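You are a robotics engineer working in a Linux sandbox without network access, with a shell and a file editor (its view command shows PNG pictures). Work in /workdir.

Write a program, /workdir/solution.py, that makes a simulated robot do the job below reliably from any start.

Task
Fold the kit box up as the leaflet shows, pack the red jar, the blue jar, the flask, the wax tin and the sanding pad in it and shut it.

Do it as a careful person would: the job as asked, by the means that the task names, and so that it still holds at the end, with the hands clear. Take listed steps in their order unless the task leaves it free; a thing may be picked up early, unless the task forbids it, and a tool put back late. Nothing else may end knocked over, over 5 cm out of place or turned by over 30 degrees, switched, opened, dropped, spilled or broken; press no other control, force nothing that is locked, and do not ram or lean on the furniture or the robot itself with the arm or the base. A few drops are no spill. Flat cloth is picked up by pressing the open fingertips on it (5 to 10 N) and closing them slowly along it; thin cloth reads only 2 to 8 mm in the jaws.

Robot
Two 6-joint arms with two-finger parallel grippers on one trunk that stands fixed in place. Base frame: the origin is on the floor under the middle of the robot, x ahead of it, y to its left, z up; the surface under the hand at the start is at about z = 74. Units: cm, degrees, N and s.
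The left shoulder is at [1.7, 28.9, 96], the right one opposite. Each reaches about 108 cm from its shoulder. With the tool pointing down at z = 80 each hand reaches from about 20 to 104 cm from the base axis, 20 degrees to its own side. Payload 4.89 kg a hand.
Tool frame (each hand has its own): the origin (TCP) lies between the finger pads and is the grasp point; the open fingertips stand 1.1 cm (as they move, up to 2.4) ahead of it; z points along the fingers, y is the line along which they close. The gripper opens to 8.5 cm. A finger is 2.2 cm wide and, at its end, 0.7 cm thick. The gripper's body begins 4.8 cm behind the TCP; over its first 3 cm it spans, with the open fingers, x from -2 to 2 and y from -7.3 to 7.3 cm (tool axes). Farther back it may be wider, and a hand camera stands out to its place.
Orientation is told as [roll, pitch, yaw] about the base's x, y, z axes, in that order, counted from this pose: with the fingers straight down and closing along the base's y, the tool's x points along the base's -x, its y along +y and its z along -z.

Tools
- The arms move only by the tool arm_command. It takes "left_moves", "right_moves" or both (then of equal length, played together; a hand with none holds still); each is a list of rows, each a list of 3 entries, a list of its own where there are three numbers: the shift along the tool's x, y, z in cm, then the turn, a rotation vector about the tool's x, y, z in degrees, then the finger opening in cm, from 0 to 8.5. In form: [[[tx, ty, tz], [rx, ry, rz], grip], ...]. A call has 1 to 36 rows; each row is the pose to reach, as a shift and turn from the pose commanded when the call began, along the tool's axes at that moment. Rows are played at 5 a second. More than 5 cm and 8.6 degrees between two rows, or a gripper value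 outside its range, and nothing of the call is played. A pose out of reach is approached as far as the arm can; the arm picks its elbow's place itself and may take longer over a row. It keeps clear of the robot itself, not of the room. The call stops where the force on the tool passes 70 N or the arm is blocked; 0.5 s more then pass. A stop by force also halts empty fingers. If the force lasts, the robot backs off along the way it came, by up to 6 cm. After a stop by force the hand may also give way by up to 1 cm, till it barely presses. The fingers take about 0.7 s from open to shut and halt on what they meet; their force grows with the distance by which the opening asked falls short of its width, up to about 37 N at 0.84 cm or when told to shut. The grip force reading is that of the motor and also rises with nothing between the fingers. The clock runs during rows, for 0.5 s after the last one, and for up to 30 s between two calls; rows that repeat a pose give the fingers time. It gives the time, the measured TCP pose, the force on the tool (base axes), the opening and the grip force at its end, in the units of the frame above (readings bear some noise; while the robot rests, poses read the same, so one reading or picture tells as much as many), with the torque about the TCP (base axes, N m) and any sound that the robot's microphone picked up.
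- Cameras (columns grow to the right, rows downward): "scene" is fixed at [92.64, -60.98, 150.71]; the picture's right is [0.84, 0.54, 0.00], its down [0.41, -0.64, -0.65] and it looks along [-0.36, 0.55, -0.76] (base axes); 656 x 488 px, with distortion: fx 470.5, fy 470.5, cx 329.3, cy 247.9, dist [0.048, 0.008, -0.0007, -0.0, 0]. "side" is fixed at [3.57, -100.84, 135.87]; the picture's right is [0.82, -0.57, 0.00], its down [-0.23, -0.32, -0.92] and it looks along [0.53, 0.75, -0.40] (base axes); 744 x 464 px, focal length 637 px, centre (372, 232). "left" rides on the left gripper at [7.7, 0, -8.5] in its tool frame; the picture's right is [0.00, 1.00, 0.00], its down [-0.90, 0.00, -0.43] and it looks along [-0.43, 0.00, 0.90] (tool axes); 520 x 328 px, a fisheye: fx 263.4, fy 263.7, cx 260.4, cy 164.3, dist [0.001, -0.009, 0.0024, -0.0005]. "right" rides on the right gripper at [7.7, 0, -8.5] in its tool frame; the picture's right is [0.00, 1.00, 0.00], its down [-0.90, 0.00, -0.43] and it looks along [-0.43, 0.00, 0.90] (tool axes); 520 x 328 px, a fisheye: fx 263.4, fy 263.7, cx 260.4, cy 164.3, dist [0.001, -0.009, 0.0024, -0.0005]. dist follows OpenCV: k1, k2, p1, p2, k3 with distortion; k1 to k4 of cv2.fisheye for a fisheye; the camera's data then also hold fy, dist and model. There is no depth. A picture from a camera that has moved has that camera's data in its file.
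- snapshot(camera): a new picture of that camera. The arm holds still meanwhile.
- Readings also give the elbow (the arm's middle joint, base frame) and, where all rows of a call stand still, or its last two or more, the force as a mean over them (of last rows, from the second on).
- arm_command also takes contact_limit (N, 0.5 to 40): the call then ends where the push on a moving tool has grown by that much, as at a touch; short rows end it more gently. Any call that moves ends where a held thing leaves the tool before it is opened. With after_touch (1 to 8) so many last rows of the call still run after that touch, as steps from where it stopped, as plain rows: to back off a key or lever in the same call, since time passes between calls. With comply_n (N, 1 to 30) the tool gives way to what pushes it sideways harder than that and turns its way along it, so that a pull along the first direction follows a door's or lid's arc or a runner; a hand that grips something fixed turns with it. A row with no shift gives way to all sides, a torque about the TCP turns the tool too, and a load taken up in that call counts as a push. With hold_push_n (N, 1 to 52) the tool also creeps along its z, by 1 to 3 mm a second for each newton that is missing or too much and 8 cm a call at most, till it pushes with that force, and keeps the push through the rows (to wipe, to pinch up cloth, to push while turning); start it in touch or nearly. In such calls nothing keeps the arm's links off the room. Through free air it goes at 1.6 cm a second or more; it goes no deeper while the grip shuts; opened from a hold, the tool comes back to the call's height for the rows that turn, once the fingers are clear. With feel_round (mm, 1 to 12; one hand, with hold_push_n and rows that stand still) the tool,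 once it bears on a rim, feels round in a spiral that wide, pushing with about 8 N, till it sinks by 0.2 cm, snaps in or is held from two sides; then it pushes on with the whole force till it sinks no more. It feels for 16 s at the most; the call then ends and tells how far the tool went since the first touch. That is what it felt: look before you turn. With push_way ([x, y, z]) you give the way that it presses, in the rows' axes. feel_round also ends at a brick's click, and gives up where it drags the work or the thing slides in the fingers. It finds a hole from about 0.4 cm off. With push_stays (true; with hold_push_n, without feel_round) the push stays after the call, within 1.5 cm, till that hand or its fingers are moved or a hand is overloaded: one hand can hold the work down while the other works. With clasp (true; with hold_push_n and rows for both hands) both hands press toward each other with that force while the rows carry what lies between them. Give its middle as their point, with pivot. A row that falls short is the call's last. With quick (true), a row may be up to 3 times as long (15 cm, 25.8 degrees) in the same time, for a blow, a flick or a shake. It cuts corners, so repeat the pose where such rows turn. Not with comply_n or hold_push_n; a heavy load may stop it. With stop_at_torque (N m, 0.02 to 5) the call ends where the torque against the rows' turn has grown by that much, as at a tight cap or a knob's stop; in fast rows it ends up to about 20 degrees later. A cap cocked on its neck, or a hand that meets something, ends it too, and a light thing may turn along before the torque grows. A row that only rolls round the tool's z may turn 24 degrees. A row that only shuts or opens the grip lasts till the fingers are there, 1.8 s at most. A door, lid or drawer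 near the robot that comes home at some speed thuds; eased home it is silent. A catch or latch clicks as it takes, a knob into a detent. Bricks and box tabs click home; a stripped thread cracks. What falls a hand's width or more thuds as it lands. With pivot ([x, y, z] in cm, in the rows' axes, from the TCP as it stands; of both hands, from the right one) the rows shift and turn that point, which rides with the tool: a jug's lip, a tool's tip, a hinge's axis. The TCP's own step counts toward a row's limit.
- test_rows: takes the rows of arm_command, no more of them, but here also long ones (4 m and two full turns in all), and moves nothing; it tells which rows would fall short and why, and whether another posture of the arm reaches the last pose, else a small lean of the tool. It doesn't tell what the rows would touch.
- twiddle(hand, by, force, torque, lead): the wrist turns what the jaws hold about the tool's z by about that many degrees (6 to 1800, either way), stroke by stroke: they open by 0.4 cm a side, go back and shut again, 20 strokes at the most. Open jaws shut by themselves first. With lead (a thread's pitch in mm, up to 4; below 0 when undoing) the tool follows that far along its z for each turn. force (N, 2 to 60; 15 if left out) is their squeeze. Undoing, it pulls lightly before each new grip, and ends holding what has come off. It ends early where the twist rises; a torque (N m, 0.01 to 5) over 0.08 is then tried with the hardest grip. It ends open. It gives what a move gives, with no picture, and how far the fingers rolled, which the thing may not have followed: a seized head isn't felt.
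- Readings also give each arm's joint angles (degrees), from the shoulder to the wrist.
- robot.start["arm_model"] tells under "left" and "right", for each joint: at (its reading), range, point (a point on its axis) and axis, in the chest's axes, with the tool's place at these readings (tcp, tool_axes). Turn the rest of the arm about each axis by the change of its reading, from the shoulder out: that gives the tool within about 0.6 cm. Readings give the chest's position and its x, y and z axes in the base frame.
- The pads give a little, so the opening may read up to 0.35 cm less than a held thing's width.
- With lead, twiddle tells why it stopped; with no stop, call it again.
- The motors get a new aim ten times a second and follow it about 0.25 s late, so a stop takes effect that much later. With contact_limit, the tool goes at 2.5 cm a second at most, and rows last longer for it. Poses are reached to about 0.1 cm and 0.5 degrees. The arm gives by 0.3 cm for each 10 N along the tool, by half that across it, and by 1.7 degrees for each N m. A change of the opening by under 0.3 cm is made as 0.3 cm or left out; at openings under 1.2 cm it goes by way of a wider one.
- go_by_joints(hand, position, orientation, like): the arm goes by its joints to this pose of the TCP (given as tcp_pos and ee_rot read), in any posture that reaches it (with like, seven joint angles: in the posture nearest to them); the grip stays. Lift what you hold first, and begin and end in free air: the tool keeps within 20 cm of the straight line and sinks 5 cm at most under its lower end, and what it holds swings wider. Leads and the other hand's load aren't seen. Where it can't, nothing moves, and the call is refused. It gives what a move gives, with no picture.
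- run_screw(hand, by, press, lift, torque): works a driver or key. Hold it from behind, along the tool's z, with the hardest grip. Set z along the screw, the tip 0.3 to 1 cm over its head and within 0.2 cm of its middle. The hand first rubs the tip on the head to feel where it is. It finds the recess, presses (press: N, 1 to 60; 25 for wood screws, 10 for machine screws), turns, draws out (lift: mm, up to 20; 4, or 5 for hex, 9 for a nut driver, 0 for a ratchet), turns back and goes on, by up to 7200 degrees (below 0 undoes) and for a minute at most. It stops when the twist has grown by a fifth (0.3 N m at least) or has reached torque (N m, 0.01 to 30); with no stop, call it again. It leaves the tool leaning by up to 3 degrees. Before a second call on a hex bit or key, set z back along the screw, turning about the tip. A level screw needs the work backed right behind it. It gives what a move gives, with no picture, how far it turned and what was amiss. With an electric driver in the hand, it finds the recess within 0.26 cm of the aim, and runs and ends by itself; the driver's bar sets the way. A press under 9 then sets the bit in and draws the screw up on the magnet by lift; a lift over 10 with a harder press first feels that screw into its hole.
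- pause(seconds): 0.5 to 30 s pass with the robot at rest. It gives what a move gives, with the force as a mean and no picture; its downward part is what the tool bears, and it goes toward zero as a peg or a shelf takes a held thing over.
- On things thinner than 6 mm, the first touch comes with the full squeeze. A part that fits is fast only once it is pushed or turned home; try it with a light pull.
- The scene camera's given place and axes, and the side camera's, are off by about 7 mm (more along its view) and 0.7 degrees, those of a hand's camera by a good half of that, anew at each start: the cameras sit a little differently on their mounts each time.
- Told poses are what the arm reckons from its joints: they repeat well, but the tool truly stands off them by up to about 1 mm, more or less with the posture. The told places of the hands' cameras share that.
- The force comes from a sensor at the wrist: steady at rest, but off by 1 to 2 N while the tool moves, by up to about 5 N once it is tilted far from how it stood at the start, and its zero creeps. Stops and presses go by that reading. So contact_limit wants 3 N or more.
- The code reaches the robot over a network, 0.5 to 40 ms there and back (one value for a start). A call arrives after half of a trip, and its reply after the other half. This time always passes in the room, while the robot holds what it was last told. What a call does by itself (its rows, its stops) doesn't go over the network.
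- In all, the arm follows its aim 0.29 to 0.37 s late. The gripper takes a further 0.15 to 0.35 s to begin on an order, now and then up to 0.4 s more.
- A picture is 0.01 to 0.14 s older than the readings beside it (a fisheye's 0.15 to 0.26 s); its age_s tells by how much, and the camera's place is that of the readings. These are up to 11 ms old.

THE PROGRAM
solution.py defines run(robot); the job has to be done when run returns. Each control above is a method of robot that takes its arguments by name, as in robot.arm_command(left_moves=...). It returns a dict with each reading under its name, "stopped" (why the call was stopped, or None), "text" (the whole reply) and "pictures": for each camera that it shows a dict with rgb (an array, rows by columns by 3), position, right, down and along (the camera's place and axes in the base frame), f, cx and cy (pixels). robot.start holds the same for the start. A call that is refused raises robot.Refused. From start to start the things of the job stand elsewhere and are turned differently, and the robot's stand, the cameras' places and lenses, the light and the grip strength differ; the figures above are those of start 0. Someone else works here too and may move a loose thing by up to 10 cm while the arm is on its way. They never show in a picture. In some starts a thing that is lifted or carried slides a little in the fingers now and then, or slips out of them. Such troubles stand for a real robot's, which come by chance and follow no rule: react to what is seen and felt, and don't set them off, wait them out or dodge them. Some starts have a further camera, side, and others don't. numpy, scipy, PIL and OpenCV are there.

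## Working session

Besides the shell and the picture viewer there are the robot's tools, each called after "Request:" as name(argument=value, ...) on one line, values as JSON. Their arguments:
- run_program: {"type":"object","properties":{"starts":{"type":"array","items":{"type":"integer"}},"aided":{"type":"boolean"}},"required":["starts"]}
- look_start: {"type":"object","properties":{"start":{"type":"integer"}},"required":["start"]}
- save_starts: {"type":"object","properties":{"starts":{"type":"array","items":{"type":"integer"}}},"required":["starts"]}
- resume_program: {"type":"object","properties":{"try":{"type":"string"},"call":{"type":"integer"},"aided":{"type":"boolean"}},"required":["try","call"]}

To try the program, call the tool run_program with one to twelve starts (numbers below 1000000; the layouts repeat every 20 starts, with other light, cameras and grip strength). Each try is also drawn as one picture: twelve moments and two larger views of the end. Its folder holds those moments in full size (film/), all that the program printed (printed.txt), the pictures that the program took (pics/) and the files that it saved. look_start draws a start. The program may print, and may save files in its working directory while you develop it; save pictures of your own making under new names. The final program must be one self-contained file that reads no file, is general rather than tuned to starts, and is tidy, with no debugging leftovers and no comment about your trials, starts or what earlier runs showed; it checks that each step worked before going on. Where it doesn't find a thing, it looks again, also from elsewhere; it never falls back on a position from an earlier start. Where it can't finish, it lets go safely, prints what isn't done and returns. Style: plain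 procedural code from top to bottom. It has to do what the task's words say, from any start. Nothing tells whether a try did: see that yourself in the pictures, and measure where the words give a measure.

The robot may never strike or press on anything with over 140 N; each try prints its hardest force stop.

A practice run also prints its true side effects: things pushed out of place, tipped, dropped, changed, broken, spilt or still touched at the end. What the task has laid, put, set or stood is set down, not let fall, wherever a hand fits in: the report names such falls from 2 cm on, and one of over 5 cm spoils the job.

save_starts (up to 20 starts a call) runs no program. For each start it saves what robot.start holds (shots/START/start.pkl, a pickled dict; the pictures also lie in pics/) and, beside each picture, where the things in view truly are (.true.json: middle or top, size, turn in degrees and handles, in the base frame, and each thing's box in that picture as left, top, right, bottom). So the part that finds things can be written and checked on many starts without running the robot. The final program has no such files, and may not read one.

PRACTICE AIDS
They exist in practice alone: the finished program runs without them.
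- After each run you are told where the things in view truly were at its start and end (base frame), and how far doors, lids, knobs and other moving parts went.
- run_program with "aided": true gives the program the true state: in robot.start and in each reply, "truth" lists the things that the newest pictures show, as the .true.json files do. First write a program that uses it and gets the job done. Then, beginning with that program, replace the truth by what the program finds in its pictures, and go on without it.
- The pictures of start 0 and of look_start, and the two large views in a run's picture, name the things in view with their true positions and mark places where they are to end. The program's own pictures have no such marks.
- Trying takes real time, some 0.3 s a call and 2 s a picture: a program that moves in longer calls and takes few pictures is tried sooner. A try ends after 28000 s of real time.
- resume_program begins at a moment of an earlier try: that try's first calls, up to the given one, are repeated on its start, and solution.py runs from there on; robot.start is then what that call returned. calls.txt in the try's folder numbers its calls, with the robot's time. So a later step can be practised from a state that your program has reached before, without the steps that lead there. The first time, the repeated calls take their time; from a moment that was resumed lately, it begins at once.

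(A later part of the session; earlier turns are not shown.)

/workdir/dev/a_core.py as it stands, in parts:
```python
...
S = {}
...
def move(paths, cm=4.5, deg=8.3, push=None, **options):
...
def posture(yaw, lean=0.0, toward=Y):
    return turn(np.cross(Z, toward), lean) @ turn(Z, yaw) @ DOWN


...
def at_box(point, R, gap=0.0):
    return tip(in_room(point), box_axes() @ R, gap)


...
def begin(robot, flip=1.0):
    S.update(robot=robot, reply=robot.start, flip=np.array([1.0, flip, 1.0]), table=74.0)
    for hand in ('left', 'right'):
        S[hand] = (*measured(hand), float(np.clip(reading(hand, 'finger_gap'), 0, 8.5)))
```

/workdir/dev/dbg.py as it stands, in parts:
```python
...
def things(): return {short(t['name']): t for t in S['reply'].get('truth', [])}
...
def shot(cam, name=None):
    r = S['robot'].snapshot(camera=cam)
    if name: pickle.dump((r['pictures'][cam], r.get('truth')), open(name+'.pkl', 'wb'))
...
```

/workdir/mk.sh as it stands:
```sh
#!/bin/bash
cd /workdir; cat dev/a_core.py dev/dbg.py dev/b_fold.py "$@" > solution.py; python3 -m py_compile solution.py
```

Request:
run_program(starts=[2,3,6,8], aided=true)

```text
start 2: the program ran to its end; ended at 71 s after 36 calls; force stops 0; side effects: kitbox lid is still touched; picture: runs/035_start2/film.png
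truly, at the start (base frame, cm): kit box middle [64.9, -7.9, 74.1], turned 0.0 degrees; red jar middle [53.6, -31.9, 75.5], turned -5.0 degrees; kit box inside top [64.9, -7.8, 74.3], turned 0.0 degrees; blue jar middle [74.5, -32.0, 75.5], turned 148.0 degrees; flask middle [63.7, -41.5, 75.1], turned 104.0 degrees; wax tin middle [59.8, 42.1, 75.0], turned 55.0 degrees; sanding pad middle [87.1, 36.9, 75.1], turned 71.0 degrees; kit box inner wall middle [64.8, -25.0, 74.1], turned to -0.0 degrees (shut 90.0, open 0.0); kit box wall top middle [64.8, -21.9, 74.1], turned to -0.0 degrees (shut 90.0, open 0.0); kit box right front ear middle [77.2, -18.7, 74.1], turned to -0.0 degrees (shut 90.0, open 0.0); kit box front wall middle [64.8, -18.9, 74.1], turned to -0.0 degrees (shut 90.0, open 0.0); kit box lid flap middle [64.9, 23.3, 74.1], turned to 0.0 degrees (shut 90.0, open 0.0); kit box lid middle [64.9, 13.4, 74.1], turned to 0.0 degrees (shut 90.0, open 0.0); kit box left lid wing middle [53.6, 13.8, 74.1], turned to 0.0 degrees (shut 90.0, open 0.0); kit box left front ear middle [52.4, -18.7, 74.1], turned to -0.0 degrees (shut 90.0, open 0.0); scrap tray middle [71.5, -63.0, 75.6], turned -90.0 degrees
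truly, at the end (base frame, cm): kit box middle [63.7, -7.9, 74.2], turned -1.0 degrees; red jar middle [53.6, -31.9, 75.5], turned -5.0 degrees; kit box inside top [63.8, -7.7, 74.3], turned -1.0 degrees; blue jar middle [74.5, -32.0, 75.5], turned 148.0 degrees; flask middle [63.7, -41.5, 75.1], turned 104.0 degrees; wax tin middle [59.8, 42.1, 75.0], turned 55.0 degrees; sanding pad middle [87.1, 36.9, 75.1], turned 71.0 degrees; kit box back wall middle [64.0, 3.1, 74.1], turned to -0.1 degrees (shut 90.0, open 0.0); kit box lid middle [64.2, 13.5, 74.1], turned to 0.1 degrees (shut 90.0, open 0.0); kit box left lid wing middle [55.2, 14.0, 76.3], turned to 94.0 degrees (shut 90.0, open 0.0); kit box right back ear middle [76.4, 2.6, 74.2], turned to 0.0 degrees (shut 90.0, open 0.0); kit box left back ear middle [51.6, 3.2, 74.2], turned to 0.0 degrees (shut 90.0, open 0.0); kit box right lid wing middle [75.6, 13.5, 74.2], turned to 0.2 degrees (shut 90.0, open 0.0); kit box lid flap middle [64.5, 23.4, 74.2], turned to 0.1 degrees (shut 90.0, open 0.0); kit box right side middle [76.2, -8.1, 74.2], turned to 0.0 degrees (shut 90.0, open 0.0); kit box left side middle [51.3, -7.6, 74.2], turned to 0.0 degrees (shut 90.0, open 0.0)
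truly, parts that move: kit box inner wall turns from 90 (shut) to 0 (open) degrees: -0 at the start, -0 to -0 on the way, -0 at the end; kit box wall top turns from 90 (shut) to 0 (open) degrees: -0 at the start, -0 to -0 on the way, -0 at the end; kit box right front ear turns from 90 (shut) to 0 (open) degrees: -0 at the start, -0 to -0 on the way, -0 at the end; kit box front wall turns from 90 (shut) to 0 (open) degrees: -0 at the start, -0 to -0 on the way, 0 at the end; kit box lid flap turns from 90 (shut) to 0 (open) degrees: 0 at the start, 0 to 0.1 on the way, 0.1 at the end; kit box lid turns from 90 (shut) to 0 (open) degrees: 0 at the start, 0 to 0.1 on the way, 0.1 at the end; kit box left lid wing turns from 90 (shut) to 0 (open) degrees: 0 at the start, 0 to 163.5 on the way, 94 at the end; kit box left front ear turns from 90 (shut) to 0 (open) degrees: -0 at the start, -0 to -0 on the way, -0 at the end
t0 start ([64.9, -7.9, 74.1], 0.0, 0) 
closed [-4.5 -0.2  9.5] mu 0.47 [0. 0. 0.]
   t22 l tip [-1.52 21.93  0.34] err [-1.59 -0.03  0.47] F [0.9 0.  1.6] g 6.08 stopped in row 7 (left hand): the held thing left the tool; the comman
open [0.8 0.2 1.8] mu 0.46 [0. 0. 0.]
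leanx [-5.5 -0.1  9.7] mu 0.57 [0. 0. 0.]
leany [-4.4 -0.1  7. ] mu 0.63 [0.1 0.  0. ]
   t37 r tip [-0.01 -0.03  3.33] err [-0.38 -0.11 -0.68] F [ 0.1 -0.1 -0.7] g 0.0 
drag [ 4.7 -0.6 15. ] mu 0.32 [-1.3   0.   -0.07]
t59   catch 3.60 push 16.8 [-17.3   3.    7.2] ([63.7, -7.9, 74.2], -1.0, 0) 
t69 over 168 F [-3.1  0.   3.5] ([63.7, -7.9, 74.2], -1.0, 0) Lw=164
t71   set ([63.7, -7.9, 74.2], -1.0, 0) Lw=94

start 3: the program ran to its end; ended at 70 s after 36 calls; force stops 0; side effects: kitbox lid is still touched; picture: runs/035_start3/film.png
truly, at the start (base frame, cm): kit box middle [73.9, -4.6, 74.1], turned 1.0 degrees; red jar middle [62.1, -27.2, 75.5], turned 17.0 degrees; kit box inside top [73.9, -4.4, 74.3], turned 1.0 degrees; blue jar middle [91.2, -28.6, 75.5], turned -21.0 degrees; flask middle [76.5, -38.5, 75.1], turned 17.0 degrees; wax tin middle [60.6, 43.4, 75.0], turned -139.0 degrees; sanding pad middle [70.5, 35.8, 75.1], turned -177.0 degrees; kit box left lid wing middle [62.2, 16.9, 74.1], turned to 0.0 degrees (shut 90.0, open 0.0); kit box left back ear middle [61.3, 6.0, 74.1], turned to 0.0 degrees (shut 90.0, open 0.0); kit box inner wall middle [74.1, -21.7, 74.1], turned to -0.0 degrees (shut 90.0, open 0.0); kit box lid flap middle [73.4, 26.7, 74.1], turned to 0.0 degrees (shut 90.0, open 0.0); kit box wall top middle [74.0, -18.6, 74.1], turned to -0.0 degrees (shut 90.0, open 0.0); kit box lid middle [73.6, 16.7, 74.1], turned to 0.0 degrees (shut 90.0, open 0.0); kit box front wall middle [74.0, -15.5, 74.1], turned to -0.0 degrees (shut 90.0, open 0.0); kit box left front ear middle [61.6, -15.5, 74.1], turned to -0.0 degrees (shut 90.0, open 0.0); kit box back wall middle [73.7, 6.3, 74.1], turned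 to -0.0 degrees (shut 90.0, open 0.0)
truly, at the end (base frame, cm): kit box middle [72.7, -4.6, 74.2], turned 0.0 degrees; red jar middle [62.1, -27.2, 75.5], turned 17.0 degrees; kit box inside top [72.7, -4.4, 74.3], turned 0.0 degrees; blue jar middle [91.2, -28.6, 75.5], turned -21.0 degrees; flask middle [76.5, -38.5, 75.1], turned 17.0 degrees; wax tin middle [60.6, 43.4, 75.0], turned -139.0 degrees; sanding pad middle [70.5, 35.8, 75.1], turned -177.0 degrees; kit box back wall middle [72.8, 6.4, 74.1], turned to -0.1 degrees (shut 90.0, open 0.0); kit box lid middle [72.9, 16.8, 74.1], turned to 0.1 degrees (shut 90.0, open 0.0); kit box left lid wing middle [63.8, 17.2, 76.3], turned to 93.1 degrees (shut 90.0, open 0.0); kit box left back ear middle [60.4, 6.3, 74.2], turned to 0.0 degrees (shut 90.0, open 0.0); kit box right back ear middle [85.2, 6.1, 74.2], turned to 0.0 degrees (shut 90.0, open 0.0); kit box right lid wing middle [84.2, 17.0, 74.2], turned to 0.2 degrees (shut 90.0, open 0.0); kit box lid flap middle [73.0, 26.7, 74.2], turned to 0.1 degrees (shut 90.0, open 0.0); kit box left side middle [60.3, -4.5, 74.2], turned to 0.0 degrees (shut 90.0, open 0.0); kit box right side middle [85.2, -4.7, 74.2], turned to 0.0 degrees (shut 90.0, open 0.0)
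truly, parts that move: kit box left lid wing turns from 90 (shut) to 0 (open) degrees: 0 at the start, 0 to 161.1 on the way, 93.1 at the end; kit box left back ear turns from 90 (shut) to 0 (open) degrees: 0 at the start, 0 to 0 on the way, 0 at the end; kit box inner wall turns from 90 (shut) to 0 (open) degrees: -0 at the start, -0 to -0 on the way, -0 at the end; kit box lid flap turns from 90 (shut) to 0 (open) degrees: 0 at the start, 0 to 0.1 on the way, 0.1 at the end; kit box wall top turns from 90 (shut) to 0 (open) degrees: -0 at the start, -0 to -0 on the way, -0 at the end; kit box lid turns from 90 (shut) to 0 (open) degrees: 0 at the start, 0 to 0.1 on the way, 0.1 at the end; kit box front wall turns from 90 (shut) to 0 (open) degrees: -0 at the start, -0 to -0 on the way, 0 at the end; kit box left front ear turns from 90 (shut) to 0 (open) degrees: -0 at the start, -0 to -0 on the way, -0 at the end
t0 start ([73.9, -4.6, 74.1], 1.0, 0) 
closed [-5.   0.3  7.4] mu 0.68 [0. 0. 0.]
open [-5.6 -0.4  8.5] mu 0.66 [0. 0. 0.]
   t23 l tip [-0.02 21.93  3.8 ] err [-0.09  0.   -0.19] F [-0.1 -0.2 -0.3] g 6.01 stopped in row 1 (left hand): the held thing left the tool; the comman
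leanx [-4.9 -0.4  8.5] mu 0.58 [0. 0. 0.]
leany [-5.3  0.4  8.4] mu 0.63 [0. 0. 0.]
   t37 r tip [-0.01 -0.03  2.95] err [-0.46 -0.11 -1.03] F [ 0.1  0.3 -0.8] g 0.0 
drag [ 5.5 -0.6 15.2] mu 0.36 [-1.3  0.  -0.5]
t58   catch 3.60 push 15.5 [-16.8   2.8   7.5] ([72.7, -4.6, 74.2], 0.0, 0) 
   !! hands 1.0 apart at t58 row 22/23
t68 over 168 F [-0.5 -1.1  4.8] ([72.7, -4.6, 74.2], 0.0, 0) Lw=161
t70   set ([72.7, -4.6, 74.2], 0.0, 0) Lw=93

start 6: the program ran to its end; ended at 75 s after 36 calls; force stops 0; side effects: kitbox lid is still touched; picture: runs/035_start6/film.png
truly, at the start (base frame, cm): kit box middle [63.1, -9.9, 74.1], turned 2.0 degrees; red jar middle [50.9, -40.8, 75.5], turned -33.0 degrees; kit box inside top [63.1, -9.8, 74.3], turned 2.0 degrees; blue jar middle [63.4, -41.3, 75.5], turned 65.0 degrees; flask middle [77.8, -31.4, 75.1], turned 37.0 degrees; wax tin middle [53.8, 35.7, 75.0], turned 13.0 degrees; sanding pad middle [70.5, 36.4, 75.1], turned 175.0 degrees; kit box inner wall middle [63.7, -27.0, 74.1], turned to -0.0 degrees (shut 90.0, open 0.0); kit box left lid wing middle [50.9, 11.3, 74.1], turned to 0.0 degrees (shut 90.0, open 0.0); kit box left front ear middle [51.1, -21.2, 74.1], turned to -0.0 degrees (shut 90.0, open 0.0); kit box lid middle [62.3, 11.4, 74.1], turned to 0.0 degrees (shut 90.0, open 0.0); kit box wall top middle [63.6, -23.9, 74.1], turned to -0.0 degrees (shut 90.0, open 0.0); kit box left back ear middle [50.3, 0.3, 74.1], turned to 0.0 degrees (shut 90.0, open 0.0); kit box back wall middle [62.7, 1.0, 74.1], turned to -0.0 degrees (shut 90.0, open 0.0); kit box front wall middle [63.5, -20.9, 74.1], turned to -0.0 degrees (shut 90.0, open 0.0); kit box lid flap middle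 [61.9, 21.3, 74.1], turned to 0.0 degrees (shut 90.0, open 0.0)
truly, at the end (base frame, cm): kit box middle [61.9, -9.9, 74.2], turned 1.0 degrees; red jar middle [50.9, -40.8, 75.5], turned -33.0 degrees; kit box inside top [61.9, -9.7, 74.3], turned 1.0 degrees; blue jar middle [63.4, -41.3, 75.5], turned 65.0 degrees; flask middle [77.8, -31.4, 75.1], turned 37.0 degrees; wax tin middle [53.8, 35.7, 75.0], turned 13.0 degrees; sanding pad middle [70.5, 36.4, 75.1], turned 175.0 degrees; kit box back wall middle [61.7, 1.0, 74.1], turned to -0.1 degrees (shut 90.0, open 0.0); kit box lid middle [61.5, 11.4, 74.1], turned to 0.1 degrees (shut 90.0, open 0.0); kit box left lid wing middle [52.5, 11.6, 76.3], turned to 95.0 degrees (shut 90.0, open 0.0); kit box left back ear middle [49.3, 0.6, 74.2], turned to 0.0 degrees (shut 90.0, open 0.0); kit box right back ear middle [74.1, 1.1, 74.2], turned to 0.0 degrees (shut 90.0, open 0.0); kit box right lid wing middle [72.8, 12.0, 74.2], turned to 0.2 degrees (shut 90.0, open 0.0); kit box lid flap middle [61.3, 21.4, 74.2], turned to 0.1 degrees (shut 90.0, open 0.0); kit box left side middle [49.5, -10.1, 74.2], turned to 0.0 degrees (shut 90.0, open 0.0); kit box right side middle [74.3, -9.7, 74.2], turned to 0.0 degrees (shut 90.0, open 0.0)
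truly, parts that move: kit box inner wall turns from 90 (shut) to 0 (open) degrees: -0 at the start, -0 to -0 on the way, -0 at the end; kit box left lid wing turns from 90 (shut) to 0 (open) degrees: 0 at the start, 0 to 164.1 on the way, 95 at the end; kit box left front ear turns from 90 (shut) to 0 (open) degrees: -0 at the start, -0 to -0 on the way, 0 at the end; kit box lid turns from 90 (shut) to 0 (open) degrees: 0 at the start, 0 to 0.1 on the way, 0.1 at the end; kit box wall top turns from 90 (shut) to 0 (open) degrees: -0 at the start, -0 to -0 on the way, -0 at the end; kit box left back ear turns from 90 (shut) to 0 (open) degrees: 0 at the start, 0 to 0 on the way, 0 at the end; kit box back wall turns from 90 (shut) to 0 (open) degrees: -0 at the start, -0.1 to -0 on the way, -0.1 at the end; kit box front wall turns from 90 (shut) to 0 (open) degrees: -0 at the start, -0 to -0 on the way, 0 at the end
t0 start ([63.1, -9.9, 74.1], 2.0, 0) 
closed [-6.  -0.3 10.5] mu 0.57 [0. 0. 0.]
open [-7.3  0.2  9.4] mu 0.78 [0. 0. 0.]
   t25 l tip [-0.13 22.04  3.83] err [-0.14 -0.   -0.14] F [-1.2 -0.3  0.1] g 6.01 stopped in row 1 (left hand): the held thing left the tool; the comman
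leanx [-5.5 -0.3 10. ] mu 0.55 [0. 0. 0.]
leany [-4.5 -0.5  8.3] mu 0.55 [ 0.    0.   -0.57]
   t39 r tip [-0.02 -0.04  3.38] err [-0.36 -0.1  -0.62] F [ 0.6  0.3 -1. ] g 0.0 
drag [ 5.5  1.3 12.7] mu 0.45 [-1.4  0.1  0. ]
t62   catch 3.60 push 14.3 [-16.3   3.2   8.3] ([61.8, -9.9, 74.2], 1.0, 0) 
   !! hands 1.0 apart at t62 row 22/23
t72 over 168 F [-1.4 -1.2  4.5] ([61.9, -9.9, 74.2], 1.0, 0) Lw=164
t74   set ([61.9, -9.9, 74.2], 1.0, 0) Lw=95

start 8: the program ran to its end; ended at 73 s after 36 calls; force stops 0; side effects: kitbox lid is still touched; picture: runs/035_start8/film.png
truly, at the start (base frame, cm): kit box middle [78.1, 3.2, 74.1], turned -9.0 degrees; red jar middle [78.3, -22.6, 75.5], turned -61.0 degrees; kit box inside top [78.2, 3.4, 74.3], turned -9.0 degrees; blue jar middle [64.0, -38.3, 75.5], turned -74.0 degrees; flask middle [96.3, -22.5, 75.1], turned 76.0 degrees; wax tin middle [65.6, 42.1, 75.0], turned -30.0 degrees; sanding pad middle [82.3, 44.0, 75.1], turned -90.0 degrees; kit box left lid wing middle [70.5, 26.4, 74.1], turned to 0.0 degrees (shut 90.0, open 0.0); kit box inner wall middle [75.4, -13.6, 74.1], turned to -0.0 degrees (shut 90.0, open 0.0); kit box left back ear middle [67.6, 15.8, 74.1], turned to 0.0 degrees (shut 90.0, open 0.0); kit box wall top middle [75.9, -10.6, 74.1], turned to -0.0 degrees (shut 90.0, open 0.0); kit box left front ear middle [64.2, -5.4, 74.1], turned to -0.0 degrees (shut 90.0, open 0.0); kit box front wall middle [76.4, -7.6, 74.1], turned to -0.0 degrees (shut 90.0, open 0.0); kit box lid middle [81.6, 24.2, 74.1], turned to 0.0 degrees (shut 90.0, open 0.0); kit box left side middle [65.9, 5.2, 74.1], turned to 0.0 degrees (shut 90.0, open 0.0); kit box lid flap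 middle [83.2, 34.1, 74.1], turned to 0.0 degrees (shut 90.0, open 0.0)
truly, at the end (base frame, cm): kit box middle [77.1, 3.6, 74.2], turned -10.0 degrees; red jar middle [78.3, -22.6, 75.5], turned -61.0 degrees; kit box inside top [77.1, 3.7, 74.3], turned -10.0 degrees; blue jar middle [64.0, -38.3, 75.5], turned -74.0 degrees; flask middle [96.3, -22.5, 75.1], turned 76.0 degrees; wax tin middle [65.6, 42.1, 75.0], turned -30.0 degrees; sanding pad middle [82.3, 44.0, 75.1], turned -90.0 degrees; kit box back wall middle [79.0, 14.3, 74.1], turned to -0.1 degrees (shut 90.0, open 0.0); kit box lid middle [80.9, 24.5, 74.1], turned to 0.1 degrees (shut 90.0, open 0.0); kit box left lid wing middle [72.0, 26.5, 76.3], turned to 92.7 degrees (shut 90.0, open 0.0); kit box left back ear middle [66.8, 16.4, 74.2], turned to 0.0 degrees (shut 90.0, open 0.0); kit box right back ear middle [91.2, 11.9, 74.2], turned to 0.0 degrees (shut 90.0, open 0.0); kit box right lid wing middle [92.1, 22.8, 74.2], turned to 0.2 degrees (shut 90.0, open 0.0); kit box lid flap middle [82.7, 34.3, 74.2], turned to 0.1 degrees (shut 90.0, open 0.0); kit box left side middle [64.9, 5.8, 74.2], turned to 0.0 degrees (shut 90.0, open 0.0); kit box right side middle [89.3, 1.3, 74.2], turned to 0.0 degrees (shut 90.0, open 0.0)
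truly, parts that move: kit box left lid wing turns from 90 (shut) to 0 (open) degrees: 0 at the start, 0 to 160.3 on the way, 92.7 at the end; kit box inner wall turns from 90 (shut) to 0 (open) degrees: -0 at the start, -0 to -0 on the way, -0 at the end; kit box left back ear turns from 90 (shut) to 0 (open) degrees: 0 at the start, 0 to 0 on the way, 0 at the end; kit box wall top turns from 90 (shut) to 0 (open) degrees: -0 at the start, -0 to -0 on the way, -0 at the end; kit box left front ear turns from 90 (shut) to 0 (open) degrees: -0 at the start, -0 to -0 on the way, 0 at the end; kit box front wall turns from 90 (shut) to 0 (open) degrees: -0 at the start, -0 to -0 on the way, 0 at the end; kit box lid turns from 90 (shut) to 0 (open) degrees: 0 at the start, 0 to 0.1 on the way, 0.1 at the end; kit box left side turns from 90 (shut) to 0 (open) degrees: 0 at the start, 0 to 0 on the way, 0 at the end
t0 start ([78.1, 3.2, 74.1], -9.0, 0) 
closed [-5.7  0.   9.1] mu 0.63 [0. 0. 0.]
open [-7.   0.9  9.7] mu 0.73 [0. 0. 0.]
   t24 l tip [ 0.04 22.    3.81] err [-0.06 -0.04 -0.17] F [ 0.5 -0.3 -0.4] g 6.0 stopped in row 1 (left hand): the held thing left the tool; the comman
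leanx [-5.4  0.8 10.2] mu 0.54 [0. 0. 0.]
leany [-6.4  1.8  9.6] mu 0.69 [ 0.    0.   -0.24]
   t38 r tip [-0.01 -0.    2.74] err [-0.38 -0.16 -1.22] F [ 0.6  0.5 -0.8] g 0.0 
drag [ 4.3 -2.5 13.1] mu 0.38 [-1.3  0.3  0. ]
   t46 r tip [-1.93  0.04  4.44] err [-0.09 -0.09 -0.41] F [ 0.8 -0.1 -0.5] g 0.0 
t61   catch 3.60 push 15.5 [-15.3   6.1   8. ] ([77.0, 3.6, 74.2], -10.0, 0) 
   !! hands 0.9 apart at t61 row 22/23
t71 over 168 F [-0.2 -0.1  5.4] ([77.1, 3.6, 74.2], -10.0, 0) Lw=160
t73   set ([77.1, 3.6, 74.2], -10.0, 0) Lw=93
```

```bash
cd /workdir
cat > dev/e17.py <<'EOF'


def run(robot):
    begin(robot)
    S['box'] = np.zeros(3)
    seen = dict(things())
    move({h: at_box([58, s * 23, 38], posture(0, 12, X)) for h, s in (('left', 1), ('right', -1))})
    for h in ('left', 'right'):
        shot(h, 'survey1_' + h); seen.update({k: v for k, v in things().items() if 0})
    move({h: at_box([66, s * 26, 38], posture(-90 * s, 12, -Y * s)) for h, s in (('left', 1), ('right', -1))})
    for h in ('left', 'right'):
        shot(h, 'survey2_' + h)
    shot('scene', 'survey2_scene')
    seen.update(things())
    for n in ('red jar', 'blue jar', 'flask', 'wax tin', 'sanding pad'):
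        if n not in seen: continue
        c = np.array(seen[n]['centre'])
        h = 'left' if c[1] > 0 else 'right'
        R = posture(0, 20 if c[0] > 76 else 0, -X)
        move({h: [at_box([min(c[0], 80), c[1], 25], R, 8.5), at_box(np.array([c[0], c[1], 1]) - 11 * R[:, 2], R, 8.5)]})
        shot(h, 'item_' + n.replace(' ', '_'))
        move({h: at_box([min(c[0], 70), c[1], 25], R, 8.5)})
EOF
./mk.sh dev/e17.py
```

```text
(no output)
```

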